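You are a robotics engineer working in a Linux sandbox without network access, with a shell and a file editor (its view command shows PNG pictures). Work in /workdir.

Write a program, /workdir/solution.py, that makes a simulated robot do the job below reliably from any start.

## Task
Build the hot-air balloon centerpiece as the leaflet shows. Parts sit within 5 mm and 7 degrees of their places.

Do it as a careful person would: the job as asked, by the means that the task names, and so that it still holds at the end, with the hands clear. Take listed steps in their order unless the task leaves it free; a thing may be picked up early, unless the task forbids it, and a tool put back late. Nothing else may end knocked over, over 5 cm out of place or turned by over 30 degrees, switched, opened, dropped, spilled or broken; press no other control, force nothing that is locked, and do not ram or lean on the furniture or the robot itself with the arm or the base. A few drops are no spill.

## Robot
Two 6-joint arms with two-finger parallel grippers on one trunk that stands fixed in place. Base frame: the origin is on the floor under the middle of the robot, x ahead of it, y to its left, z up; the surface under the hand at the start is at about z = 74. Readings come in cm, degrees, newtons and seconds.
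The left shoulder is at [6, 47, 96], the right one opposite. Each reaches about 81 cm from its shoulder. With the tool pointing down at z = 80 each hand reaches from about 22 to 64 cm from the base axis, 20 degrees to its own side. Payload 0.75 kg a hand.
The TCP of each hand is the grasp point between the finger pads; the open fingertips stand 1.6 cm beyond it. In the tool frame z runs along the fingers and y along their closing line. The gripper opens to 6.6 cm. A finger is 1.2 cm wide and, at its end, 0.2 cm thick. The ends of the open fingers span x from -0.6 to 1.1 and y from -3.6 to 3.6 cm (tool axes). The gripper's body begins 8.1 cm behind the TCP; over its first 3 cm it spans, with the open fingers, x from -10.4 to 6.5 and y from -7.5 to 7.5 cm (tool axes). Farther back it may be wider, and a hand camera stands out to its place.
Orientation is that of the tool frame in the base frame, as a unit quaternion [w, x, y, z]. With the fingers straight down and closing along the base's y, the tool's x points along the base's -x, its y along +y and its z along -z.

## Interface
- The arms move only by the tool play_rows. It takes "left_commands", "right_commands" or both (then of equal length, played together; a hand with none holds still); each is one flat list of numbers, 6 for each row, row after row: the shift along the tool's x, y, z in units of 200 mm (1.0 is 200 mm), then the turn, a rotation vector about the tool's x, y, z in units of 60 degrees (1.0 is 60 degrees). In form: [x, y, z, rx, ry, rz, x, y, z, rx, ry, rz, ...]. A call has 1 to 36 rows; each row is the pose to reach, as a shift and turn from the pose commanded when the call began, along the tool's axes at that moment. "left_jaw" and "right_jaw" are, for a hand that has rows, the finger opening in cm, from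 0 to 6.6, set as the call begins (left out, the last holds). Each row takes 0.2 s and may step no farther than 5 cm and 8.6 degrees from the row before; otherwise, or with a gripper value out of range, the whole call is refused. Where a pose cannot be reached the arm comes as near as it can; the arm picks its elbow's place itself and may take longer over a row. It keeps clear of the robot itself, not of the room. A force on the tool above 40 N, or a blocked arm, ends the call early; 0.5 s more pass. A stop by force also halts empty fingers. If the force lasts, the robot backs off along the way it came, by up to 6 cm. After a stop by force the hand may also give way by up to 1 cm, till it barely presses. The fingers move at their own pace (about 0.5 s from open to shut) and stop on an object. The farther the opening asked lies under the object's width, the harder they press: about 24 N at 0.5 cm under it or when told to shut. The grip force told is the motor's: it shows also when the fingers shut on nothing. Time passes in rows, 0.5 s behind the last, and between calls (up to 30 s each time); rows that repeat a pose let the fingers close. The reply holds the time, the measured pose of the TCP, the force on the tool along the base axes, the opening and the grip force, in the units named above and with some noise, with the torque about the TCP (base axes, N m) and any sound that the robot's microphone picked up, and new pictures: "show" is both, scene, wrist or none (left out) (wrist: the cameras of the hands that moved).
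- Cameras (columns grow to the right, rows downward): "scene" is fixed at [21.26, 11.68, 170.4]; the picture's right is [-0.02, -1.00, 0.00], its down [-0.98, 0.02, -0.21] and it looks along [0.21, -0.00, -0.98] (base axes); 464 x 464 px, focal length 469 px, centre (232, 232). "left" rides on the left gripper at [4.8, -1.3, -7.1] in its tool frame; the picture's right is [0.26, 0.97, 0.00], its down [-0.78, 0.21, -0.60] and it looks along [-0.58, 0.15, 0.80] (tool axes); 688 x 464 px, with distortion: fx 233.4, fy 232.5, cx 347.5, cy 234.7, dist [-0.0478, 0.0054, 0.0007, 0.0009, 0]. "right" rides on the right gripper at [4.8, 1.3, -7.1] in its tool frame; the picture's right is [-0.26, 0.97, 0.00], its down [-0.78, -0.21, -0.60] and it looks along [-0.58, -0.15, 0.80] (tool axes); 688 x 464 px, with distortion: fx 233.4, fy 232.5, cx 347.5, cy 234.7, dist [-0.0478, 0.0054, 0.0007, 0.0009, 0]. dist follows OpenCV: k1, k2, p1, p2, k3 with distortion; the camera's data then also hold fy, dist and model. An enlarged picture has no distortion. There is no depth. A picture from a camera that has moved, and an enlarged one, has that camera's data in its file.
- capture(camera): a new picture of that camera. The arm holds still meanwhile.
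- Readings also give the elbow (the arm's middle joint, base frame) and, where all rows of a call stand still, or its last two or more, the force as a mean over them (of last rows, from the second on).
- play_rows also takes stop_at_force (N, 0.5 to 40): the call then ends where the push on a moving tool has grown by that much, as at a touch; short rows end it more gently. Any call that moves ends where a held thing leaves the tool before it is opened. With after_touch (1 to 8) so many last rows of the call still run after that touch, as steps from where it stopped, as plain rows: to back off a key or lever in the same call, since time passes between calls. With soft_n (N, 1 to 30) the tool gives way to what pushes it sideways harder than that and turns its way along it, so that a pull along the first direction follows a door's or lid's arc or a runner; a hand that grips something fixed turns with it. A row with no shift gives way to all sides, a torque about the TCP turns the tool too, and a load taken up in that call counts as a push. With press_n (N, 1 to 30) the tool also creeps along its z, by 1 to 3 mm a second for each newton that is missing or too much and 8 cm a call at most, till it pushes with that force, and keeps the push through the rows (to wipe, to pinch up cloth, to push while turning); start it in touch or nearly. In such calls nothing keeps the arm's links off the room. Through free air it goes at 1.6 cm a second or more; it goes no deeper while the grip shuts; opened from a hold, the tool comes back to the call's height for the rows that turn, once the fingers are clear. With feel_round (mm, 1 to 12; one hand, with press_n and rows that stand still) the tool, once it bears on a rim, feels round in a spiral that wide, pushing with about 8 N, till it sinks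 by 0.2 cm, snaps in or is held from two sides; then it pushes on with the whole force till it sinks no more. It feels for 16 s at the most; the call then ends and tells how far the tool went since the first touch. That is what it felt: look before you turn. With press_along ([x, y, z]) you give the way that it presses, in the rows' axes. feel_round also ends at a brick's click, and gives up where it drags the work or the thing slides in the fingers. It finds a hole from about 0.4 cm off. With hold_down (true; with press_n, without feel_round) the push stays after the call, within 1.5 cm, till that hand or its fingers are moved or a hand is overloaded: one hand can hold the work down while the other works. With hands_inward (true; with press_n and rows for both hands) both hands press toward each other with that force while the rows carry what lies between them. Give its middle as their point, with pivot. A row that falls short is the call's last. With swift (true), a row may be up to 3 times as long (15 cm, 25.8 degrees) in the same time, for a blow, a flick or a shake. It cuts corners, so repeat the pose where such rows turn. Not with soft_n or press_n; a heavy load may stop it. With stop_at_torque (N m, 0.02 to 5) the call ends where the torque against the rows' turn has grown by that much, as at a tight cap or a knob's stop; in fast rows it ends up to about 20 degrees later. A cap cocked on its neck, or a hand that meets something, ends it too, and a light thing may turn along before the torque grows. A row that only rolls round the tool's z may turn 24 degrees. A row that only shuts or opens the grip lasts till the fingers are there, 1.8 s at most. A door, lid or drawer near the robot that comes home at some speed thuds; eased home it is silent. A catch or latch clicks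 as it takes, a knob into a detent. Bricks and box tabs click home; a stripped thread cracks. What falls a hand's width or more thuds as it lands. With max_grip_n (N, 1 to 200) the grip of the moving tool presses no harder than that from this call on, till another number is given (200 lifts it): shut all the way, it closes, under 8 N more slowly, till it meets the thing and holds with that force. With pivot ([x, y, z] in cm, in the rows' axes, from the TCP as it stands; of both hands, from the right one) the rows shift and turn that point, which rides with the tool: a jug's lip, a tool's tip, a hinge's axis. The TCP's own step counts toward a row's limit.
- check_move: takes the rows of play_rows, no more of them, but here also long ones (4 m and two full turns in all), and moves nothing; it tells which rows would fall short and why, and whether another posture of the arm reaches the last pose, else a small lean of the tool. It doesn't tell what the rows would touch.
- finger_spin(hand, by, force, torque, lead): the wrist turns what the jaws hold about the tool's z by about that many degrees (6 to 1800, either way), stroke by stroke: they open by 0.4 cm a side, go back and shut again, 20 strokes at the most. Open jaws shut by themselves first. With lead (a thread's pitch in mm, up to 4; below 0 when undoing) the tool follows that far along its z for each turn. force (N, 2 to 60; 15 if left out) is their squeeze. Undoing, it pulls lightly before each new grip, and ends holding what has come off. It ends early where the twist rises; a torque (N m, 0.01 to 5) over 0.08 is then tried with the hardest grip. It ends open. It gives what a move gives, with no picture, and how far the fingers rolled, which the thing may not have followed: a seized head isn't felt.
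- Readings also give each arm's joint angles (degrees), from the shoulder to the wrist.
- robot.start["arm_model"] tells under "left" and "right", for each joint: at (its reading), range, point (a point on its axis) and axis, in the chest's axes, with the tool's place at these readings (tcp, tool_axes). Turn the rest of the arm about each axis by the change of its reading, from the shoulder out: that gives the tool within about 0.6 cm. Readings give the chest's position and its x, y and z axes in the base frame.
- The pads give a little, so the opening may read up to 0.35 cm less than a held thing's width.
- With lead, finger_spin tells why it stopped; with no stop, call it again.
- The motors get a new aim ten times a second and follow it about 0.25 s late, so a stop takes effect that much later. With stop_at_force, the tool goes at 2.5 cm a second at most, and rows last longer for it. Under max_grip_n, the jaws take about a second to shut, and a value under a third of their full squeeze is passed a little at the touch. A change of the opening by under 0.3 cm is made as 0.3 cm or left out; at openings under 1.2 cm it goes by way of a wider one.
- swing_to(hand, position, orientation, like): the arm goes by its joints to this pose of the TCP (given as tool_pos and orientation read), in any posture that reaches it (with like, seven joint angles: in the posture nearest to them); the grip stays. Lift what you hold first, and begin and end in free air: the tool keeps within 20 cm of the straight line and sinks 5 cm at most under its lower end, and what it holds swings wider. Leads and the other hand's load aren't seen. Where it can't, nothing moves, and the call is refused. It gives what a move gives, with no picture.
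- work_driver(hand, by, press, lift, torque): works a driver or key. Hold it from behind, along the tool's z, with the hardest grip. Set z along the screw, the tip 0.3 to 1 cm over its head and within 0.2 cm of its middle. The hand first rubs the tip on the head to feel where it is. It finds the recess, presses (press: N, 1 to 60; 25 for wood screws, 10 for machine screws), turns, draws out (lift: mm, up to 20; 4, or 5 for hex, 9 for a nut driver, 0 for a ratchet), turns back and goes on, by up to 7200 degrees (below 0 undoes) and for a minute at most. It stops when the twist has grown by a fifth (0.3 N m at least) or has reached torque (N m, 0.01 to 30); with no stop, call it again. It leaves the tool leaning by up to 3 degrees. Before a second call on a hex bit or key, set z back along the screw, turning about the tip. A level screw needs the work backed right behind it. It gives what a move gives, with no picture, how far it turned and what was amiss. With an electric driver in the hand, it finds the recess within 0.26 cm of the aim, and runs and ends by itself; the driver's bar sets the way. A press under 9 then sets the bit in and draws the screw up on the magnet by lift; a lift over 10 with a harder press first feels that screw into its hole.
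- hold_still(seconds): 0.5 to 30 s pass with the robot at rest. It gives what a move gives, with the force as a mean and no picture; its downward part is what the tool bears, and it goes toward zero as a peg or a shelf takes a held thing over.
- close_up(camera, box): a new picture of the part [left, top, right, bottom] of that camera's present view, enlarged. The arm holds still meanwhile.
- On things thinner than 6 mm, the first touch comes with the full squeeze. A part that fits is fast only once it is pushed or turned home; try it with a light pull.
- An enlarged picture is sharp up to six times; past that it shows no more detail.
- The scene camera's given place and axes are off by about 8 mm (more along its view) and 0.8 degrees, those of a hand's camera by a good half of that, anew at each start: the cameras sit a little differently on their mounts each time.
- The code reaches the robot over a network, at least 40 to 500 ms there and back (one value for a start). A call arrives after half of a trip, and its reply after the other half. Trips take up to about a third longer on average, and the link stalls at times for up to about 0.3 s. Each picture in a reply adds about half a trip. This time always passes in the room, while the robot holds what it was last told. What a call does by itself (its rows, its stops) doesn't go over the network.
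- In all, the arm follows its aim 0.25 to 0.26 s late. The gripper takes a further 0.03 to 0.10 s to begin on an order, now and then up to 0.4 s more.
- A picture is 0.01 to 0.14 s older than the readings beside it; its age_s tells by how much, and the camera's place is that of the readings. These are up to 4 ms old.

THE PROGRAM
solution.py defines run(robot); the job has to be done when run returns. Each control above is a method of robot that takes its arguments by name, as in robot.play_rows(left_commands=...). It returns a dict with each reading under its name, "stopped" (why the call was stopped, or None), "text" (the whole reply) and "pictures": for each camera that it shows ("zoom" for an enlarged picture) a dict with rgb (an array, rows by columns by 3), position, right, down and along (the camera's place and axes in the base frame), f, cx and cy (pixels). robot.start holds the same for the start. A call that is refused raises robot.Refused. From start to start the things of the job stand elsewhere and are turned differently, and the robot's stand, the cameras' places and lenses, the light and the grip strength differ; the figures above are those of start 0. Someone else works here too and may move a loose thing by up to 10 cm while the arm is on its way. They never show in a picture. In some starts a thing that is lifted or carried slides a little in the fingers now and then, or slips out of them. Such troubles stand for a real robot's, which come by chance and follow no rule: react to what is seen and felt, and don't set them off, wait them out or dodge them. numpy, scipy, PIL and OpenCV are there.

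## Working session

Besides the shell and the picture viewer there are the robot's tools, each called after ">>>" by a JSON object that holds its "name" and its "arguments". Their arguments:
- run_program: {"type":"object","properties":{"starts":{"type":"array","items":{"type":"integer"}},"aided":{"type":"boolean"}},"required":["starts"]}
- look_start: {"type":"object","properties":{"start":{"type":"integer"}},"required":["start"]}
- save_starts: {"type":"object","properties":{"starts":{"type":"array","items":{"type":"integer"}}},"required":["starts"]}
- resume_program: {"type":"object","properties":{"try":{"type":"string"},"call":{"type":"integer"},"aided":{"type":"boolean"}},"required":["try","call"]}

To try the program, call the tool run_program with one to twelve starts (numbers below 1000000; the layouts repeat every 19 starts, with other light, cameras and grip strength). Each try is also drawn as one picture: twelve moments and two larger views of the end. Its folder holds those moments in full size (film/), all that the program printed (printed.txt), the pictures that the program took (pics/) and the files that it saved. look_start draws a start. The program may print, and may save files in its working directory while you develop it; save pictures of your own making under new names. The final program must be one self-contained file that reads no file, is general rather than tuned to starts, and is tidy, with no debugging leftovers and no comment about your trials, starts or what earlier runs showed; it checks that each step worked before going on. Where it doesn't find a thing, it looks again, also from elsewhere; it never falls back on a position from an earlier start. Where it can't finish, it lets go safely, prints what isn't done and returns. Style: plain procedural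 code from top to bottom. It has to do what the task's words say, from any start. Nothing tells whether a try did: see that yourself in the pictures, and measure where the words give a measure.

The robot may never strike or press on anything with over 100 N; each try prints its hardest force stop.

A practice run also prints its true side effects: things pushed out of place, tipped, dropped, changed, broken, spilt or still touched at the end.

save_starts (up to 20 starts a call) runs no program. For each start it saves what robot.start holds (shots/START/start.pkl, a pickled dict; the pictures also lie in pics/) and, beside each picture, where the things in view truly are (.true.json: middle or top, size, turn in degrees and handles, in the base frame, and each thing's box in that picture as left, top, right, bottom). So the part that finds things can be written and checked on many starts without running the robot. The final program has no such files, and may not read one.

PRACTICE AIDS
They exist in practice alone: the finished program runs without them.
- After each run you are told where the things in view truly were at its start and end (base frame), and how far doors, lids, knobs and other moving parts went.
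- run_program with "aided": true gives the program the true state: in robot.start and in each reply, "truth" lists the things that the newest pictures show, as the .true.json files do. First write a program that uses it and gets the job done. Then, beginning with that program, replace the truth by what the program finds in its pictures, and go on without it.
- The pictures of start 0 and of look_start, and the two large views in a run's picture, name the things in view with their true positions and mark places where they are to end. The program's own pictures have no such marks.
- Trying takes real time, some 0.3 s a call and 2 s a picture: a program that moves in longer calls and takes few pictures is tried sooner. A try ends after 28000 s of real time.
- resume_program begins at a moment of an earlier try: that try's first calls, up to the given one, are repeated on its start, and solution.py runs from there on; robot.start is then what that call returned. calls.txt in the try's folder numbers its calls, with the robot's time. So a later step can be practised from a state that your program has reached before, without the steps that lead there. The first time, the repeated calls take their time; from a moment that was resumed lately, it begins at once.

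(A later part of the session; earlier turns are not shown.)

>>> {"name": "run_program", "arguments": {"starts": [4,10,11,12,13,14,15,16,17,18,19,20], "aided": true}}

```text
start 4: the program ran to its end; ended at 610 s after 218 calls; force stops 0; side effects: balloon top is still touched; picture: runs/028_start4/film.png
truly, at the start (base frame, cm): wooden balloon basket middle [35.7, 8.7, 76.0], turned 97.0 degrees; yellow mint cup middle [47.8, 0.3, 75.7], turned -152.0 degrees; wide blue straw middle [38.9, 26.6, 79.4], turned -90.0 degrees; wide blue straw middle [44.1, 26.6, 79.4], turned -90.0 degrees; wide blue straw middle [38.9, 21.4, 79.4], turned -90.0 degrees; wide blue straw middle [44.1, 21.4, 79.4], turned -90.0 degrees; white balloon collar middle [34.0, -27.5, 74.9], turned 76.0 degrees; striped paper balloon middle [48.0, -17.5, 81.3], turned -90.0 degrees; gold star topper middle [52.5, 19.8, 77.4], turned -90.0 degrees; small chalkboard middle [52.5, 13.2, 77.9], turned -90.0 degrees; leaflet middle [72.9, 3.0, 87.3], turned -93.0 degrees
truly, at the end (base frame, cm): wooden balloon basket middle [33.6, 1.1, 76.0], turned -30.0 degrees; yellow mint cup middle [47.8, 0.3, 75.7], turned -152.0 degrees; wide blue straw middle [38.9, 26.6, 79.4], turned -90.0 degrees; wide blue straw middle [38.3, 3.7, 79.8], turned -24.0 degrees; wide blue straw middle [38.9, 21.4, 79.4], turned -90.0 degrees; wide blue straw middle [44.1, 21.4, 79.4], turned -90.0 degrees; white balloon collar middle [34.0, -27.5, 74.9], turned 76.0 degrees; striped paper balloon middle [22.6, -23.6, 79.1], turned -115.0 degrees; gold star topper middle [52.5, 19.8, 77.4], turned -90.0 degrees; small chalkboard middle [45.0, 13.8, 74.2], turned 172.0 degrees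; pink cart wheel middle [29.5, -49.3, 79.1], turned -90.0 degrees; white cart upright middle [48.0, -50.0, 81.7], turned -90.0 degrees; white cart upright middle [48.0, -59.0, 81.7], turned -90.0 degrees; pink cart wheel middle [29.5, -59.7, 79.1], turned -90.0 degrees; white scalloped rail middle [35.5, -54.5, 76.5], turned -90.0 degrees; white scalloped rail middle [41.5, -54.5, 76.5], turned -90.0 degrees
straw 3 ok
balloon no hand can take the balloon to its place
board no hand can take the board to its place

start 10: the program ran to its end; ended at 775 s after 273 calls; force stops 0; side effects: none; picture: runs/028_start10/film.png
truly, at the start (base frame, cm): wooden balloon basket middle [46.8, 1.4, 76.0], turned -107.0 degrees; yellow mint cup middle [31.5, 16.5, 75.7], turned -106.0 degrees; wide blue straw middle [38.9, 26.6, 79.4], turned -90.0 degrees; wide blue straw middle [44.1, 26.6, 79.4], turned -90.0 degrees; wide blue straw middle [38.9, 21.4, 79.4], turned -90.0 degrees; wide blue straw middle [44.1, 21.4, 79.4], turned -90.0 degrees; white balloon collar middle [33.4, -19.7, 74.9], turned 65.0 degrees; striped paper balloon middle [48.0, -17.5, 81.3], turned -90.0 degrees; gold star topper middle [52.5, 19.8, 77.4], turned -90.0 degrees; small chalkboard middle [52.5, 13.2, 77.9], turned -90.0 degrees; leaflet middle [70.7, 9.4, 87.3], turned -107.0 degrees; pink cart wheel middle [29.5, -49.3, 79.1], turned -90.0 degrees
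truly, at the end (base frame, cm): wooden balloon basket middle [33.5, 1.0, 76.0], turned -31.0 degrees; yellow mint cup middle [31.5, 16.5, 75.7], turned -106.0 degrees; wide blue straw middle [38.9, 26.6, 79.4], turned -90.0 degrees; wide blue straw middle [44.1, 26.6, 79.4], turned -90.0 degrees; wide blue straw middle [38.9, 21.4, 79.4], turned -90.0 degrees; wide blue straw middle [35.5, -1.3, 79.8], turned -48.0 degrees; white balloon collar middle [33.4, -19.7, 74.9], turned 65.0 degrees; striped paper balloon middle [48.0, -17.5, 81.3], turned -90.0 degrees; gold star topper middle [52.5, 19.8, 77.4], turned -90.0 degrees; small chalkboard middle [64.1, 29.8, 74.2], turned 139.0 degrees; pink cart wheel middle [29.5, -49.3, 79.1], turned -90.0 degrees; pink cart wheel middle [29.5, -59.7, 79.1], turned -90.0 degrees; white cart upright middle [48.0, -50.0, 81.7], turned -90.0 degrees; white cart upright middle [48.0, -59.0, 81.7], turned -90.0 degrees; white scalloped rail middle [35.5, -54.5, 76.5], turned -90.0 degrees; white scalloped rail middle [41.5, -54.5, 76.5], turned -90.0 degrees
board I cannot pick up the board
straw 1 ok
star no hand can take the star to its place

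start 11: the program ran to its end; ended at 389 s after 107 calls; force stops 0; side effects: none; picture: runs/028_start11/film.png
truly, at the start (base frame, cm): wooden balloon basket middle [49.0, -1.0, 76.0], turned 132.0 degrees; yellow mint cup middle [37.2, -9.0, 75.7], turned -101.0 degrees; wide blue straw middle [38.9, 26.6, 79.4], turned -90.0 degrees; wide blue straw middle [44.1, 26.6, 79.4], turned -90.0 degrees; wide blue straw middle [38.9, 21.4, 79.4], turned -90.0 degrees; wide blue straw middle [44.1, 21.4, 79.4], turned -90.0 degrees; white balloon collar middle [32.1, -18.8, 74.9], turned -134.0 degrees; striped paper balloon middle [48.0, -17.5, 81.3], turned -90.0 degrees; gold star topper middle [52.5, 19.8, 77.4], turned -90.0 degrees; small chalkboard middle [52.5, 13.2, 77.9], turned -90.0 degrees; leaflet middle [69.1, 1.5, 87.3], turned -85.0 degrees; white cart upright middle [48.0, -50.0, 81.7], turned -90.0 degrees; pink cart wheel middle [29.5, -49.3, 79.1], turned -90.0 degrees
truly, at the end (base frame, cm): wooden balloon basket middle [41.2, 0.2, 76.0], turned 128.0 degrees; yellow mint cup middle [37.2, -9.0, 75.7], turned -101.0 degrees; wide blue straw middle [38.9, 26.6, 79.4], turned -90.0 degrees; wide blue straw middle [44.1, 26.6, 79.4], turned -90.0 degrees; wide blue straw middle [38.9, 21.4, 79.4], turned -90.0 degrees; wide blue straw middle [44.1, 21.4, 79.4], turned -90.0 degrees; white balloon collar middle [32.1, -18.8, 74.9], turned -134.0 degrees; striped paper balloon middle [48.0, -17.5, 81.3], turned -90.0 degrees; gold star topper middle [52.5, 19.8, 77.4], turned -90.0 degrees; small chalkboard middle [52.5, 13.2, 77.9], turned -90.0 degrees; leaflet middle [69.1, 1.5, 87.3], turned -85.0 degrees
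sol.Stuck: I cannot pick up the basket

start 12: the program ran to its end; ended at 575 s after 232 calls; force stops 0; side effects: none; picture: runs/028_start12/film.png
truly, at the start (base frame, cm): wooden balloon basket middle [47.6, 2.8, 76.0], turned 70.0 degrees; yellow mint cup middle [33.5, 0.3, 75.7], turned 133.0 degrees; wide blue straw middle [38.9, 26.6, 79.4], turned -90.0 degrees; wide blue straw middle [44.1, 26.6, 79.4], turned -90.0 degrees; wide blue straw middle [38.9, 21.4, 79.4], turned -90.0 degrees; wide blue straw middle [44.1, 21.4, 79.4], turned -90.0 degrees; white balloon collar middle [31.7, -17.7, 74.9], turned 168.0 degrees; striped paper balloon middle [48.0, -17.5, 81.3], turned -90.0 degrees; gold star topper middle [52.5, 19.8, 77.4], turned -90.0 degrees; small chalkboard middle [52.5, 13.2, 77.9], turned -90.0 degrees; leaflet middle [70.5, 9.4, 87.3], turned -76.0 degrees
truly, at the end (base frame, cm): wooden balloon basket middle [33.7, 0.8, 76.0], turned -30.0 degrees; yellow mint cup middle [34.5, 2.4, 77.9], turned 144.0 degrees; wide blue straw middle [38.9, 26.6, 79.4], turned -90.0 degrees; wide blue straw middle [44.1, 26.6, 79.4], turned -90.0 degrees; wide blue straw middle [30.7, 1.4, 79.8], turned 175.0 degrees; wide blue straw middle [44.1, 21.4, 79.4], turned -90.0 degrees; white balloon collar middle [31.7, -17.7, 74.9], turned 168.0 degrees; striped paper balloon middle [48.0, -17.5, 81.3], turned -90.0 degrees; gold star topper middle [52.5, 19.8, 77.4], turned -90.0 degrees; small chalkboard middle [52.5, 13.2, 77.9], turned -90.0 degrees; pink cart wheel middle [29.5, -49.3, 79.1], turned -90.0 degrees; white cart upright middle [48.0, -50.0, 81.7], turned -90.0 degrees; white cart upright middle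 [48.0, -59.0, 81.7], turned -90.0 degrees; pink cart wheel middle [29.5, -59.7, 79.1], turned -90.0 degrees; white scalloped rail middle [35.5, -54.5, 76.5], turned -90.0 degrees; white scalloped rail middle [41.5, -54.5, 76.5], turned -90.0 degrees
star no hand can take the star to its place
cup ok
straw 2 ok

start 13: the program ran to its end; ended at 545 s after 195 calls; force stops 0; side effects: none; picture: runs/028_start13/film.png
truly, at the start (base frame, cm): wooden balloon basket middle [41.6, 7.7, 76.0], turned -11.0 degrees; yellow mint cup middle [52.3, -2.6, 75.7], turned -98.0 degrees; wide blue straw middle [38.9, 26.6, 79.4], turned -90.0 degrees; wide blue straw middle [44.1, 26.6, 79.4], turned -90.0 degrees; wide blue straw middle [38.9, 21.4, 79.4], turned -90.0 degrees; wide blue straw middle [44.1, 21.4, 79.4], turned -90.0 degrees; white balloon collar middle [35.9, -25.2, 74.9], turned -92.0 degrees; striped paper balloon middle [48.0, -17.5, 81.3], turned -90.0 degrees; gold star topper middle [52.5, 19.8, 77.4], turned -90.0 degrees; small chalkboard middle [52.5, 13.2, 77.9], turned -90.0 degrees; leaflet middle [74.1, 0.4, 87.3], turned -86.0 degrees
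truly, at the end (base frame, cm): wooden balloon basket middle [33.3, 0.4, 76.0], turned -31.0 degrees; yellow mint cup middle [52.3, -2.6, 75.7], turned -98.0 degrees; wide blue straw middle [38.9, 26.6, 79.4], turned -90.0 degrees; wide blue straw middle [44.1, 26.6, 79.4], turned -90.0 degrees; wide blue straw middle [38.9, 21.4, 79.4], turned -90.0 degrees; wide blue straw middle [35.3, -1.8, 79.8], turned -94.0 degrees; white balloon collar middle [35.9, -25.2, 74.9], turned -92.0 degrees; striped paper balloon middle [48.0, -17.5, 81.3], turned -90.0 degrees; gold star topper middle [52.5, 19.8, 77.4], turned -90.0 degrees; small chalkboard middle [31.9, -7.7, 75.1], turned -33.0 degrees; white cart upright middle [48.0, -50.0, 81.7], turned -90.0 degrees; pink cart wheel middle [29.5, -49.3, 79.1], turned -90.0 degrees; white cart upright middle [48.0, -59.0, 81.7], turned -90.0 degrees; pink cart wheel middle [29.5, -59.7, 79.1], turned -90.0 degrees; white scalloped rail middle [35.5, -54.5, 76.5], turned -90.0 degrees; white scalloped rail middle [41.5, -54.5, 76.5], turned -90.0 degrees
board no hand can take the board to its place
straw 1 ok
star no hand can take the star to its place

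start 14: the program ran to its end; ended at 709 s after 198 calls; force stops 0; side effects: none; picture: runs/028_start14/film.png
truly, at the start (base frame, cm): wooden balloon basket middle [32.9, 2.3, 76.0], turned -140.0 degrees; yellow mint cup middle [32.4, 16.2, 75.7], turned 165.0 degrees; wide blue straw middle [38.9, 26.6, 79.4], turned -90.0 degrees; wide blue straw middle [44.1, 26.6, 79.4], turned -90.0 degrees; wide blue straw middle [38.9, 21.4, 79.4], turned -90.0 degrees; wide blue straw middle [44.1, 21.4, 79.4], turned -90.0 degrees; white balloon collar middle [33.9, -20.9, 74.9], turned 95.0 degrees; striped paper balloon middle [48.0, -17.5, 81.3], turned -90.0 degrees; gold star topper middle [52.5, 19.8, 77.4], turned -90.0 degrees; small chalkboard middle [52.5, 13.2, 77.9], turned -90.0 degrees; leaflet middle [66.5, 2.4, 87.3], turned -84.0 degrees
truly, at the end (base frame, cm): wooden balloon basket middle [33.6, 0.3, 76.0], turned -30.0 degrees; yellow mint cup middle [32.4, 16.2, 75.7], turned 165.0 degrees; wide blue straw middle [38.9, 26.6, 79.4], turned -90.0 degrees; wide blue straw middle [44.1, 26.6, 79.4], turned -90.0 degrees; wide blue straw middle [38.9, 21.4, 79.4], turned -90.0 degrees; wide blue straw middle [44.0, 13.5, 74.5], turned -178.0 degrees; white balloon collar middle [33.9, -20.9, 74.9], turned 95.0 degrees; striped paper balloon middle [48.0, -17.5, 81.3], turned -90.0 degrees; gold star topper middle [52.5, 19.8, 77.4], turned -90.0 degrees; small chalkboard middle [63.7, 23.4, 74.5], turned -147.0 degrees; pink cart wheel middle [29.5, -49.3, 79.1], turned -90.0 degrees; white cart upright middle [48.0, -50.0, 81.7], turned -90.0 degrees; pink cart wheel middle [29.5, -59.7, 79.1], turned -90.0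 degrees; white cart upright middle [48.0, -59.0, 81.7], turned -90.0 degrees; white scalloped rail middle [35.5, -54.5, 76.5], turned -90.0 degrees; white scalloped rail middle [41.5, -54.5, 76.5], turned -90.0 degrees
board I cannot find the board
straw 1 no hand can take the straw to its place
star no hand can take the star to its place

start 15: the program ran to its end; ended at 692 s after 251 calls; force stops 0; side effects: none; picture: runs/028_start15/film.png
truly, at the start (base frame, cm): wooden balloon basket middle [42.4, 2.6, 76.0], turned 9.0 degrees; yellow mint cup middle [58.0, 28.0, 75.7], turned -167.0 degrees; wide blue straw middle [38.9, 26.6, 79.4], turned -90.0 degrees; wide blue straw middle [44.1, 26.6, 79.4], turned -90.0 degrees; wide blue straw middle [38.9, 21.4, 79.4], turned -90.0 degrees; wide blue straw middle [44.1, 21.4, 79.4], turned -90.0 degrees; white balloon collar middle [35.5, -26.1, 74.9], turned 8.0 degrees; striped paper balloon middle [48.0, -17.5, 81.3], turned -90.0 degrees; gold star topper middle [52.5, 19.8, 77.4], turned -90.0 degrees; small chalkboard middle [52.5, 13.2, 77.9], turned -90.0 degrees; leaflet middle [68.9, -4.9, 87.3], turned -91.0 degrees
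truly, at the end (base frame, cm): wooden balloon basket middle [33.9, 0.9, 76.0], turned -29.0 degrees; yellow mint cup middle [58.0, 28.0, 75.7], turned -167.0 degrees; wide blue straw middle [38.9, 26.6, 79.4], turned -90.0 degrees; wide blue straw middle [38.5, 3.7, 79.8], turned -23.0 degrees; wide blue straw middle [38.9, 21.4, 79.4], turned -90.0 degrees; wide blue straw middle [44.1, 21.4, 79.4], turned -90.0 degrees; white balloon collar middle [35.4, -26.2, 74.9], turned 9.0 degrees; striped paper balloon middle [35.5, -26.1, 81.2], turned -28.0 degrees; gold star topper middle [52.5, 19.8, 77.4], turned -90.0 degrees; small chalkboard middle [32.6, -5.0, 75.7], turned -52.0 degrees; pink cart wheel middle [29.5, -49.3, 79.1], turned -90.0 degrees; white cart upright middle [48.0, -50.0, 81.7], turned -90.0 degrees; pink cart wheel middle [29.5, -59.7, 79.1], turned -90.0 degrees; white cart upright middle [48.0, -59.0, 81.7], turned -90.0 degrees; white scalloped rail middle [35.5, -54.5, 76.5], turned -90.0 degrees; white scalloped rail middle [41.5, -54.5, 76.5], turned -90.0 degrees
straw 3 ok
balloon ok
board no hand can take the board to its place

start 16: the program ran to its end; ended at 612 s after 225 calls; force stops 0; side effects: none; picture: runs/028_start16/film.png
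truly, at the start (base frame, cm): wooden balloon basket middle [35.6, -2.0, 76.0], turned -51.0 degrees; yellow mint cup middle [49.4, 4.0, 75.7], turned -139.0 degrees; wide blue straw middle [38.9, 26.6, 79.4], turned -90.0 degrees; wide blue straw middle [44.1, 26.6, 79.4], turned -90.0 degrees; wide blue straw middle [38.9, 21.4, 79.4], turned -90.0 degrees; wide blue straw middle [44.1, 21.4, 79.4], turned -90.0 degrees; white balloon collar middle [36.4, -21.1, 74.9], turned -167.0 degrees; striped paper balloon middle [48.0, -17.5, 81.3], turned -90.0 degrees; gold star topper middle [52.5, 19.8, 77.4], turned -90.0 degrees; small chalkboard middle [52.5, 13.2, 77.9], turned -90.0 degrees
truly, at the end (base frame, cm): wooden balloon basket middle [33.4, 0.2, 76.0], turned -31.0 degrees; yellow mint cup middle [34.4, 1.9, 77.9], turned -149.0 degrees; wide blue straw middle [38.9, 26.6, 79.4], turned -90.0 degrees; wide blue straw middle [44.1, 26.6, 79.4], turned -90.0 degrees; wide blue straw middle [30.5, 0.8, 79.8], turned 145.0 degrees; wide blue straw middle [44.1, 21.4, 79.4], turned -90.0 degrees; white balloon collar middle [36.4, -21.1, 74.9], turned -167.0 degrees; striped paper balloon middle [48.0, -17.5, 81.3], turned -90.0 degrees; gold star topper middle [52.5, 19.8, 77.4], turned -90.0 degrees; small chalkboard middle [52.5, 13.2, 77.9], turned -90.0 degrees; pink cart wheel middle [29.5, -49.3, 79.1], turned -90.0 degrees; white cart upright middle [48.0, -50.0, 81.7], turned -90.0 degrees; pink cart wheel middle [29.5, -59.7, 79.1], turned -90.0 degrees; white cart upright middle [48.0, -59.0, 81.7], turned -90.0 degrees; white scalloped rail middle [35.5, -54.5, 76.5], turned -90.0 degrees; white scalloped rail middle [41.5, -54.5, 76.5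], turned -90.0 degrees
star no hand can take the star to its place
cup ok
straw 2 ok

start 17: the program ran to its end; ended at 640 s after 246 calls; force stops 0; side effects: none; picture: runs/028_start17/film.png
truly, at the start (base frame, cm): wooden balloon basket middle [50.3, 4.2, 76.0], turned -45.0 degrees; yellow mint cup middle [48.5, 16.0, 75.7], turned 67.0 degrees; wide blue straw middle [43.9, 31.6, 79.4], turned -90.0 degrees; wide blue straw middle [49.1, 31.6, 79.4], turned -90.0 degrees; wide blue straw middle [43.9, 26.4, 79.4], turned -90.0 degrees; wide blue straw middle [49.1, 26.4, 79.4], turned -90.0 degrees; white balloon collar middle [33.3, -0.5, 74.9], turned 16.0 degrees; striped paper balloon middle [53.0, -12.5, 81.3], turned -90.0 degrees; gold star topper middle [57.5, 24.8, 77.4], turned -90.0 degrees; small chalkboard middle [57.5, 18.2, 77.9], turned -90.0 degrees; pink cart wheel middle [34.5, -44.3, 79.1], turned -90.0 degrees
truly, at the end (base frame, cm): wooden balloon basket middle [34.7, -5.3, 76.0], turned -35.0 degrees; yellow mint cup middle [35.7, -3.8, 77.9], turned 59.0 degrees; wide blue straw middle [43.9, 31.6, 79.4], turned -90.0 degrees; wide blue straw middle [49.1, 31.6, 79.4], turned -90.0 degrees; wide blue straw middle [31.8, -4.5, 79.8], turned 117.0 degrees; wide blue straw middle [49.1, 26.4, 79.4], turned -90.0 degrees; white balloon collar middle [32.4, 14.4, 74.9], turned 17.0 degrees; striped paper balloon middle [53.0, -12.5, 81.3], turned -90.0 degrees; gold star topper middle [57.5, 24.8, 77.4], turned -90.0 degrees; small chalkboard middle [57.5, 18.2, 77.9], turned -90.0 degrees; pink cart wheel middle [34.5, -54.7, 79.1], turned -90.0 degrees; pink cart wheel middle [34.5, -44.3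, 79.1], turned -90.0 degrees; white scalloped rail middle [40.5, -49.5, 76.5], turned -90.0 degrees; white cart upright middle [53.0, -54.0, 81.7], turned -90.0 degrees; white scalloped rail middle [46.5, -49.5, 76.5], turned -90.0 degrees; cart handle middle [32.5, -73.0, 76.1], turned 0.0 degrees
star no hand can take the star to its place
cup ok
straw 2 ok

start 18: the program ran to its end; ended at 844 s after 307 calls; force stops 0; side effects: none; picture: runs/028_start18/film.png
truly, at the start (base frame, cm): wooden balloon basket middle [51.7, 3.4, 76.0], turned 111.0 degrees; yellow mint cup middle [44.7, 16.6, 75.7], turned -17.0 degrees; wide blue straw middle [43.9, 31.6, 79.4], turned -90.0 degrees; wide blue straw middle [49.1, 31.6, 79.4], turned -90.0 degrees; wide blue straw middle [43.9, 26.4, 79.4], turned -90.0 degrees; wide blue straw middle [49.1, 26.4, 79.4], turned -90.0 degrees; white balloon collar middle [34.8, -11.9, 74.9], turned 150.0 degrees; striped paper balloon middle [53.0, -12.5, 81.3], turned -90.0 degrees; gold star topper middle [57.5, 24.8, 77.4], turned -90.0 degrees; small chalkboard middle [57.5, 18.2, 77.9], turned -90.0 degrees; pink cart wheel middle [34.5, -44.3, 79.1], turned -90.0 degrees
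truly, at the end (base frame, cm): wooden balloon basket middle [32.2, 1.7, 76.0], turned -29.0 degrees; yellow mint cup middle [44.7, 16.6, 75.7], turned -17.0 degrees; wide blue straw middle [43.9, 31.6, 79.4], turned -90.0 degrees; wide blue straw middle [49.1, 31.6, 79.4], turned -90.0 degrees; wide blue straw middle [43.9, 26.4, 79.4], turned -90.0 degrees; wide blue straw middle [34.2, -0.5, 79.8], turned 125.0 degrees; white balloon collar middle [34.8, -11.9, 74.9], turned 150.0 degrees; striped paper balloon middle [53.0, -12.5, 81.3], turned -90.0 degrees; gold star topper middle [57.5, 24.8, 77.4], turned -90.0 degrees; small chalkboard middle [50.5, 9.1, 74.2], turned -64.0 degrees; pink cart wheel middle [34.5, -54.7, 79.1], turned -90.0 degrees; pink cart wheel middle [34.5, -44.3, 79.1], turned -90.0 degrees; white scalloped rail middle [40.5, -49.5, 76.5], turned -90.0 degrees; white cart upright middle [53.0, -54.0, 81.7], turned -90.0 degrees; white cart upright middle [53.0, -45.0, 81.7], turned -90.0 degrees; white scalloped rail middle [46.5, -49.5, 76.5], turned -90.0 degrees
board no hand can take the board to its place
straw 1 ok
star no hand can take the star to its place

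start 19: the program ran to its end; ended at 583 s after 199 calls; force stops 0; side effects: none; picture: runs/028_start19/film.png
truly, at the start (base frame, cm): wooden balloon basket middle [34.8, 10.7, 76.0], turned 6.0 degrees; yellow mint cup middle [33.8, 30.9, 75.7], turned 61.0 degrees; wide blue straw middle [43.9, 31.6, 79.4], turned -90.0 degrees; wide blue straw middle [49.1, 31.6, 79.4], turned -90.0 degrees; wide blue straw middle [43.9, 26.4, 79.4], turned -90.0 degrees; wide blue straw middle [49.1, 26.4, 79.4], turned -90.0 degrees; white balloon collar middle [48.8, 0.2, 74.9], turned 168.0 degrees; striped paper balloon middle [53.0, -12.5, 81.3], turned -90.0 degrees; gold star topper middle [57.5, 24.8, 77.4], turned -90.0 degrees; small chalkboard middle [57.5, 18.2, 77.9], turned -90.0 degrees
truly, at the end (base frame, cm): wooden balloon basket middle [33.2, -0.6, 76.0], turned -31.0 degrees; yellow mint cup middle [34.0, 1.1, 77.9], turned 45.0 degrees; wide blue straw middle [43.9, 31.6, 79.4], turned -90.0 degrees; wide blue straw middle [49.1, 31.6, 79.4], turned -90.0 degrees; wide blue straw middle [30.5, 9.2, 74.5], turned -22.0 degrees; wide blue straw middle [49.1, 26.4, 79.4], turned -90.0 degrees; white balloon collar middle [48.8, 0.2, 74.9], turned 168.0 degrees; striped paper balloon middle [53.0, -12.5, 81.3], turned -90.0 degrees; gold star topper middle [57.5, 24.8, 77.4], turned -90.0 degrees; small chalkboard middle [57.5, 18.2, 77.9], turned -90.0 degrees; pink cart wheel middle [34.5, -54.7, 79.1], turned -90.0 degrees; pink cart wheel middle [34.5, -44.3, 79.1], turned -90.0 degrees; white scalloped rail middle [40.5, -49.5, 76.5], turned -90.0 degrees; white cart upright middle [53.0, -54.0, 81.7], turned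 -90.0 degrees; white scalloped rail middle [46.5, -49.5, 76.5], turned -90.0 degrees; white cart upright middle [53.0, -45.0, 81.7], turned -90.0 degrees
star no hand can take the star to its place
cup ok
straw 2 I cannot pick up the straw

start 20: the program ran to its end; ended at 1068 s after 300 calls; force stops 0; side effects: none; picture: runs/028_start20/film.png
truly, at the start (base frame, cm): wooden balloon basket middle [51.8, -1.3, 76.0], turned 145.0 degrees; yellow mint cup middle [37.8, -8.0, 75.7], turned -119.0 degrees; wide blue straw middle [38.9, 26.6, 79.4], turned -90.0 degrees; wide blue straw middle [44.1, 26.6, 79.4], turned -90.0 degrees; wide blue straw middle [38.9, 21.4, 79.4], turned -90.0 degrees; wide blue straw middle [44.1, 21.4, 79.4], turned -90.0 degrees; white balloon collar middle [30.7, 12.3, 74.9], turned 131.0 degrees; striped paper balloon middle [48.0, -17.5, 81.3], turned -90.0 degrees; gold star topper middle [52.5, 19.8, 77.4], turned -90.0 degrees; small chalkboard middle [52.5, 13.2, 77.9], turned -90.0 degrees; leaflet middle [71.0, -0.3, 87.3], turned -91.0 degrees
truly, at the end (base frame, cm): wooden balloon basket middle [31.8, -1.1, 76.0], turned -29.0 degrees; yellow mint cup middle [37.8, -8.0, 75.7], turned -119.0 degrees; wide blue straw middle [38.9, 26.6, 79.4], turned -90.0 degrees; wide blue straw middle [43.7, 20.1, 81.4], turned -95.0 degrees; wide blue straw middle [38.9, 21.4, 79.4], turned -90.0 degrees; wide blue straw middle [44.1, 21.4, 79.4], turned -90.0 degrees; white balloon collar middle [30.6, 12.5, 74.9], turned 131.0 degrees; striped paper balloon middle [30.5, 12.4, 81.2], turned 151.0 degrees; gold star topper middle [52.5, 19.8, 77.4], turned -90.0 degrees; small chalkboard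 middle [46.1, -0.9, 76.6], turned -45.0 degrees; white cart upright middle [48.0, -50.0, 81.7], turned -90.0 degrees; pink cart wheel middle [29.5, -49.3, 79.1], turned -90.0 degrees; white cart upright middle [48.0, -59.0, 81.7], turned -90.0 degrees; pink cart wheel middle [29.5, -59.7, 79.1], turned -90.0 degrees; white scalloped rail middle [35.5, -54.5, 76.5], turned -90.0 degrees; white scalloped rail middle [41.5, -54.5, 76.5], turned -90.0 degrees
straw 3 I cannot see the straw well
balloon ok
board no hand can take the board to its place
```

```bash
cd /workdir; python3 sm.py 028 600
```

```text
028_start4 | prep: down@53 locate@59 | s3: [DROP straw 3 0.74 <[43.12 11.56 83.11] y132 t18>]@93 travelF@95 insertF@95 down@95 locate@98 huntT@106 [OK straw 3]@151 | balloon: [DROP balloon 0.71 <[ 36.63 -27.21 95.92] y-150 t15>]@168 [SOUND heard: thud]@169 travelF@170 insertF@170 down@170 locate@173 huntT@181 [STUCK no hand can take the balloon to its place]@185 | board: [DROP board 0.35 <[45.52 5.97 85.37] y-70 t11>]@201 [SOUND heard: thud]@202 travelF@203 insertF@203 down@203 locate@206 huntT@214 [STUCK no hand can take the board to its place]@218
028_start10 | prep: down@53 locate@59 | board: [DROP board 0.23 <[51.23 13.52 89.22] y-89 t11>]@94 [SOUND heard: thud]@95 travelF@96 insertF@96 down@96 locate@99 huntT@107 pickF@126 locate@126 huntT@134 pickF@143 locate@143 pickF@149 locate@149 pickF@162 locate@162 pickF@174 locate@174 pickF@180 locate@180 pickF@186 locate@186 pickF@192 locate@192 [STUCK I cannot pick up the board]@194 | s1: [DROP straw 1 0.83 <[37.12 -0.09 83.51] y-50 t20>]@212 travelF@214 insertF@214 down@214 locate@217 huntT@225 [OK straw 1]@269 | star: [STUCK no hand can take the star to its place]@273
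028_start11 | prep: pickF@45 locate@45 huntT@58 pickF@62 locate@62 pickF@69 locate@69 pickF@76 locate@76 pickF@83 locate@83 pickF@90 locate@90 pickF@97 locate@97 pickF@104 locate@104 [STUCK I cannot pick up the basket]@107 [File "/workdir/sol.py", line 1585, in place_basket / File]@107
028_start12 | prep: down@51 locate@57 down@72 locate@78 | star: [STUCK no hand can take the star to its place]@102 | cup: [DROP cup 0.65 <[36.26 -0.24 82.71] y-135 t9>]@117 travelF@119 insertF@119 down@119 locate@122 huntT@130 [OK cup]@162 | s2: [DROP straw 2 0.53 <[38.68 12.53 81.68] y124 t17>]@176 travelF@178 insertF@178 down@178 locate@181 huntT@189 [OK straw 2]@231
028_start13 | prep: down@55 locate@61 | board: [DROP board 0.84 <[32.72 -1.6 82.35] y-37 t15>]@99 travelF@101 insertF@101 down@101 locate@104 huntT@112 [STUCK no hand can take the board to its place]@117 | s1: [DROP straw 1 0.41 <[41.35 13.76 80.82] y136 t2>]@132 travelF@134 insertF@134 down@134 locate@137 slide[-0.02, 0.18, -0.1, -4.74, -0.36, -0.24]@145 huntF@145 huntT@151 [OK straw 1]@191 | star: [STUCK no hand can take the star to its place]@195
028_start14 | prep: down@52 locate@58 | board: [DROP board 0.22 <[51.69 13.96 89.99] y-89 t7>]@93 [SOUND heard: thud]@94 travelF@95 insertF@95 down@95 locate@98 huntF@106 huntF@112 FIND [board]@112 [STUCK I cannot find the board]@159 | s1: [DROP straw 1 0.23 <[43.5 19.49 79.74] y139 t3>]@176 travelF@178 insertF@178 down@178 locate@181 slide[-0.03, 0.08, -0.03, -0.52, 5.87, 2.12]@189 huntT@189 [STUCK no hand can take the straw to its place]@194 | star: [STUCK no hand can take the star to its place]@198
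028_start15 | prep: down@54 locate@60 | s3: [DROP straw 3 0.71 <[43.54 13.26 83.66] y143 t12>]@94 [SOUND heard: thud]@95 travelF@96 insertF@96 down@96 locate@99 huntT@107 [OK straw 3]@150 | balloon: [DROP balloon 0.32 <[ 40.22 -23.44 93.68] y31 t5>]@166 [SOUND heard: thud]@167 travelF@168 insertF@168 down@168 locate@171 slide[0.0, 1.26, -0.13, 27.07, -4.25, 6.81]@179 huntT@179 [OK balloon]@223 | board: [DROP board 0.69 <[33.07 -2.11 89.18] y-33 t19>]@235 [SOUND heard: thud]@236 travelF@237 insertF@237 down@237 locate@240 slide[0.14, 0.52, 0.12, -6.16, 0.31, 11.39]@248 huntT@248 [STUCK no hand can take the b
028_start16 | prep: down@53 locate@59 | star: [STUCK no hand can take the star to its place]@84 | cup: [DROP cup 0.26 <[47.66 3.84 79.63] y135 t4>]@97 travelF@99 insertF@99 down@99 locate@102 huntT@110 pickF@117 locate@117 huntT@129 [OK cup]@155 | s2: [DROP straw 2 0.44 <[37.92 13.53 81.19] y135 t9>]@170 travelF@172 insertF@172 down@172 locate@175 huntT@183 [OK straw 2]@224
028_start17 | prep: down@54 locate@60 down@78 locate@84 fixF@94 FIND [basket]@94 | star: [STUCK no hand can take the star to its place]@113 | cup: [DROP cup 0.21 <[48.22 14.42 79.52] y137 t12>]@129 travelF@131 insertF@131 down@131 locate@134 huntT@142 [OK cup]@175 | s2: [DROP straw 2 0.82 <[32.68 -0.98 82.73] y116 t15>]@191 travelF@193 insertF@193 down@193 locate@196 slide[-0.03, 0.47, 0.08, -5.1, 1.62, 1.04]@204 huntT@204 [OK straw 2]@245
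028_start18 | prep: down@55 locate@61 | board: [DROP board 0.62 <[43.03 5.12 83.89] y-55 t13>]@96 [SOUND heard: thud]@97 travelF@98 insertF@98 down@98 locate@101 huntT@109 [STUCK no hand can take the board to its place]@114 | s1: [DROP straw 1 0.47 <[43.02 13.35 81.13] y-53 t10>]@129 travelF@131 insertF@131 down@131 locate@134 slide[-0.19, 0.06, -0.03, -0.43, -6.11, -3.69]@142 huntT@142 pickF@156 locate@156 enterF@192 enterF@214 inspectF@243 locate@243 huntT@255 [OK straw 1]@303 | star: [STUCK no hand can take the star to its place]@307
028_start19 | prep: down@52 locate@58 | star: [STUCK no hand can take the star to its place]@82 | cup: [DROP cup 0.34 <[36.59 23.27 80.58] y-26 t8>]@95 travelF@97 insertF@97 down@97 locate@100 huntT@108 [OK cup]@138 | s2: [DROP straw 2 0.80 <[31.27 3.89 83.33] y133 t11>]@152 travelF@154 insertF@154 down@154 locate@157 slide[-0.31, -0.52, -0.0, -0.51, 0.08, -0.01]@165 huntT@165 travelF@168 pickF@168 locate@168 travelF@172 pickF@172 locate@172 travelF@176 pickF@176 locate@176 travelF@180 pickF@180 locate@180 travelF@184 pickF@184 locate@184 travelF@188 pickF@188 locate@188 travelF@192 pickF@192 locate@192 tra
028_start20 | prep: down@69 locate@76 | s3: [DROP straw 3 0.50 <[43.32 20.56 87.24] y-28 t1>]@114 [SOUND heard: thud]@115 travelF@116 insertF@116 down@116 locate@119 huntF@127 huntF@134 huntF@141 huntF@148 FIND [straw 3]@148 [STUCK I cannot see the straw well]@178 | balloon: [DROP balloon 0.22 <[ 49.63 -14.51 80.7 ] y-23 t12>]@197 travelF@199 insertF@199 down@199 locate@202 huntF@210 huntT@216 [OK balloon]@256 | board: [DROP board 0.61 <[42.1 2.69 85. ] y-54 t4>]@270 travelF@272 insertF@272 down@272 locate@275 slide[-0.34, -0.12, -0.1, 1.5, -5.21, -0.0]@283 huntF@283 huntF@290 huntT@296 [STUCK no hand can t
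```

```bash
cd /workdir; ls; wc -l src/*; cat build.sh; cat src/10_base.py src/20_arm.py src/30_move.py
```

```text
__pycache__
build.sh
cal1.py
cal2.py
cal3.py
devlib.py
dv.py
ed.py
hz.py
last.sh
lg.sh
lv.sh
mont.py
pics
plot.py
runs
shots
sm.py
sol.py
solution.py
src
start0
tmp
vis0.py
   93 src/10_base.py
   93 src/20_arm.py
   84 src/30_move.py
  175 src/35_room.py
   81 src/40_see.py
  249 src/42_edges.py
  194 src/50_parts.py
   56 src/60_cal.py
  221 src/70_find.py
  101 src/75_hunt.py
  241 src/80_handle.py
  147 src/85_insert.py
   38 src/90_main.py
 1773 total
cd /workdir; cat src/*.py > sol.py
from itertools import islice

import cv2
import numpy as np
from scipy.spatial.distance import cdist
from scipy.spatial.transform import Rotation

TABLE = 74.0
UP = np.array([0.0, 0.0, 1.0])
SIDES = ("left", "right")


# ---------------------------------------------------------------- poses

def rotation(vector):
    """The rotation matrix of a rotation vector in degrees."""
    return cv2.Rodrigues(np.radians(np.array(vector, float)))[0]


def pose(place=(0, 0, 0), turn=(0, 0, 0)):
    T = np.eye(4)
    T[:3, :3] = rotation(turn)
    T[:3, 3] = place
    return T


def inv(T):
    return np.linalg.inv(T)


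def apply(T, points):
    return np.asarray(points, float) @ T[:3, :3].T + T[:3, 3]


def nudged(T, step):
    """T shifted by step[:3] and turned about its own origin by step[3:], in base axes."""
    N = T.copy()
    N[:3, 3] += step[:3]
    if len(step) > 3:
        N[:3, :3] = rotation(step[3:6]) @ T[:3, :3]
    return N


def step_to(A, B):
    """The step for which nudged(A, step) is B."""
    R = B[:3, :3] @ A[:3, :3].T
    axis = np.array([R[2, 1] - R[1, 2], R[0, 2] - R[2, 0], R[1, 0] - R[0, 1]]) / 2
    sine, cosine = norm(axis), (np.trace(R) - 1) / 2
    if sine < 1e-6 and cosine < 0:
        turn = cv2.Rodrigues(R)[0].ravel()
    else:
        turn = axis * np.arctan2(sine, cosine) / max(sine, 1e-12)
    return np.r_[B[:3, 3] - A[:3, 3], np.degrees(turn)]


def norm(v):
    return np.linalg.norm(v, axis=-1)


def unit(v):
    return v / (norm(v)[..., None] + 1e-12)


def wrap(angle, period=360.0):
    return (angle + period / 2) % period - period / 2


def yaw_of(T):
    return np.degrees(np.arctan2(T[1, 0] - T[0, 1], T[0, 0] + T[1, 1]))


def tilt_of(T):
    return np.degrees(np.arccos(np.clip(T[2, 2], -1, 1)))


def levelled(T):
    return pose(T[:3, 3], (0, 0, yaw_of(T)))


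def turned(T, angle):
    return nudged(T, (0, 0, 0, 0, 0, angle))


def lifted(T, height):
    return nudged(T, height * UP)


def slopes(function, x, steps):
    """The value of a function at x and its Jacobian by forward differences."""
    value = function(x)
    columns = [(function(x + h * e) - value) / h for h, e in zip(steps, np.eye(len(x)))]
    return value, np.array(columns).T


# ---------------------------------------------------------------- arm geometry

JOINTS = [0, 1, 3, 4, 5, 6]
WRIST_TO_TOOL = np.array([[0.0, 0, 1], [0, 1, 0], [-1, 0, 0]])


def about(axis, angle):
    c, s = np.cos(angle), np.sin(angle)
    if axis == "x":
        return np.array([[1, 0, 0], [0, c, -s], [0, s, c]])
    if axis == "y":
        return np.array([[c, 0, s], [0, 1, 0], [-s, 0, c]])
    return np.array([[c, -s, 0], [s, c, 0], [0, 0, 1]])


def make_arm(start, side):
    model = start["arm_model"][side]
    shoulder, elbow, wrist = (np.array(model["point"][i]) for i in (1, 3, 5))
    mirror = model["axis"][0][2]
    at = np.array(model["at"])[JOINTS]
    outward = about("z", np.radians(mirror * at[0]))[:, 0]
    upper = elbow - shoulder
    return {
        "side": side,
        "shoulder": shoulder + start["chest position"],
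        "links": (norm(upper), norm(wrist - elbow), norm(np.array(model["tcp"]) - wrist)),
        "bend": np.arctan2(upper @ outward, upper[2]) - np.radians(at[1]),
        "signs": np.array([mirror, 1, 1, mirror, 1, mirror]),
        "limits": np.array(model["range"])[JOINTS],
        "errors": np.zeros(15),
        "sag": np.zeros(6),
        "band": np.array([0.27, 0.7, 0.4, 0.15, 0.15, 0.3]),
        "doubt": np.tile(np.diag([0.3, 0.02]), (6, 1, 1)),
        "load": None,
        "ahead": [],
    }


def forward(arm, q):
    """The pose of the TCP that the motors report at the joint angles q."""
    a = np.radians(q * arm["signs"])
    upper, fore, hand = arm["links"]
    R = about("z", a[0])
    place = arm["shoulder"] + R @ about("y", a[1] + arm["bend"])[:, 2] * upper
    R = R @ about("y", a[1] + a[2] - np.pi / 2)
    place = place + R[:, 0] * fore
    R = R @ about("x", a[3]) @ about("y", a[4]) @ about("x", a[5])
    T = np.eye(4)
    T[:3, :3] = R @ WRIST_TO_TOOL
    T[:3, 3] = place + R[:, 0] * hand
    return T


def backward(arm, T):
    """The joint angles for a reported pose; out of reach, the arm is stretched toward it."""
    upper, fore, hand = arm["links"]
    wrist = T[:3, 3] - hand * T[:3, 2] - arm["shoulder"]
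    span = np.clip(norm(wrist), 5.0, upper + fore - 0.07)
    slope = np.arctan2(norm(wrist[:2]), wrist[2])
    first = slope - np.arccos(min(1, (upper ** 2 + span ** 2 - fore ** 2) / (2 * upper * span)))
    second = slope + np.arccos(min(1, (fore ** 2 + span ** 2 - upper ** 2) / (2 * fore * span)))
    waist = np.arctan2(wrist[1], wrist[0])
    M = (about("z", waist) @ about("y", second - np.pi / 2)).T @ T[:3, :3] @ WRIST_TO_TOOL.T
    a = [waist, first - arm["bend"], second - first + arm["bend"], np.arctan2(M[1, 0], -M[2, 0]),
         np.arccos(np.clip(M[0, 0], -1, 1)), np.arctan2(M[0, 1], M[0, 2])]
    return np.degrees(a) * arm["signs"]


def true_tool(arm, q, errors=None):
    """Where the TCP truly is. The errors are six joint offsets, a base shift and the camera's mount."""
    errors = arm["errors"] if errors is None else errors
    return nudged(forward(arm, q + errors[:6]), errors[6:9])


def camera_on_tool(arm, errors=None):
    errors = arm["errors"] if errors is None else errors
    return pose(errors[9:12], errors[12:15]) @ arm["camera"]


def tool(arm):
    return true_tool(arm, arm["q"])


def joints_for(arm, T):
    return backward(arm, nudged(T, -arm["errors"][6:9])) - arm["errors"][:6]


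def ease(arm, q):
    """How many degrees a posture keeps from the joint limits and from a stretched elbow or wrist."""
    low, high = arm["limits"].T
    return min((q - low).min() - 2, (high - q).min() - 2, q[2] - 24, q[4] - 8, 130 - abs(q[3]))


# ---------------------------------------------------------------- moving against the joints' friction

def take_readings(arm, reply):
    """Refines the coarsely rounded joint angles with the finely read place of the TCP."""
    q = np.array(reply[arm["side"] + "_joint angles"])[JOINTS]
    place, J = slopes(lambda x: forward(arm, x)[:3, 3], q, [0.01] * 6)
    miss = reply[arm["side"] + "_tool_pos"] - place
    arm["q"] = q + J.T @ np.linalg.solve(J @ J.T + 0.02 * np.eye(3), miss)
    arm["gap"] = reply[arm["side"] + "_finger_gap"]


def note_reply(job, reply):
    job["reply"] = reply
    for arm in job["arms"].values():
        take_readings(arm, reply)


def start_afresh(job, arm):
    """Commands the pose that the arm is in, after rows that it could not follow."""
    side = arm["side"]
    place, turn, angles = (job["reply"][side + key] for key in ("_tool_pos", "_orientation", "_joint angles"))
    arm["command"] = pose(place, Rotation.from_quat(np.roll(turn, -1)).as_rotvec(degrees=True))
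    arm["doubt"][:, 0, 0] += 0.3
    if not job["reply"]["stopped"]:
        try:
            note_reply(job, job["robot"].swing_to(hand=side, position=place, orientation=turn, like=angles))
        except job["robot"].Refused:
            pass


def play(job, arm, aims, **options):
    """Plays joint aims as rows, in as many calls as it takes. Tells why it was stopped, if it was."""
    side, poses = arm["side"], []
    last = backward(arm, arm["command"])
    for aim in np.clip(aims, arm["limits"][:, 0] + (1, 1, 19, 1, 1, 1), arm["limits"][:, 1] - 1):
        step = step_to(forward(arm, last), forward(arm, aim))
        count = int(max(norm(step[:3]) / 3.6, norm(step[3:]) / 7.0)) + 1
        poses += [forward(arm, last + (aim - last) * (k + 1) / count) for k in range(count)]
        last = aim
    while poses:
        rows, origin = [], inv(arm["command"])
        while poses and len(rows) < 36 and (not rows or norm(rows[-1][3:]) < 2.5):
            arm["command"] = poses.pop(0)
            rows.append(step_to(np.eye(4), origin @ arm["command"]) / [20, 20, 20, 60, 60, 60])
        options[side + "_commands"] = np.ravel(rows).tolist()
        reply = job["robot"].play_rows(**options)
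        options.pop(side + "_jaw", None)
        note_reply(job, reply)
        if reply["stopped"] or "out of reach" in reply["text"]:
            start_afresh(job, arm)
            return reply["stopped"] or "out of reach"
    return None


def learn_friction(arm, aim, way, travel):
    """Updates each joint's sag and dead band from where it came to rest."""
    for j in range(6):
        P = arm["doubt"][j] + np.diag([2e-3, 2e-5]) * (1 + abs(travel[j]))
        miss = arm["q"][j] - (aim[j] + arm["sag"][j] - way[j] * arm["band"][j])
        if travel[j] * way[j] > 0.08 or miss * way[j] < 0:
            H = np.array([1.0, -way[j]])
            gain = P @ H / (H @ P @ H + 0.012 + 0.002 * abs(travel[j]))
            arm["sag"][j] += gain[0] * miss
            arm["band"][j] = np.clip(arm["band"][j] + gain[1] * miss, 0.05, 1.3)
            P = P - np.outer(gain, H @ P)
        arm["doubt"][j] = P


def follow(job, arm, path, free=True, **options):
    """Goes through joint angles, leading each joint by its dead band, and ends slack inside it."""
    before = arm["q"]
    reached, way, aims = before, np.zeros(6), []
    for q in path:
        moving = np.abs(q - reached) > 0.02
        way = np.where(moving, np.sign(q - reached), way)
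        reached = np.where(moving, q, reached)
        aims.append(q - arm["sag"] + way * arm["band"])
    aim = aims[-1]
    stopped = play(job, arm, aims + [aim, aim, path[-1] - arm["sag"]], **options)
    if free and not stopped:
        learn_friction(arm, aim, way, (arm["q"] - before) * (np.sign(path[-1] - before) == way))
    return stopped
```

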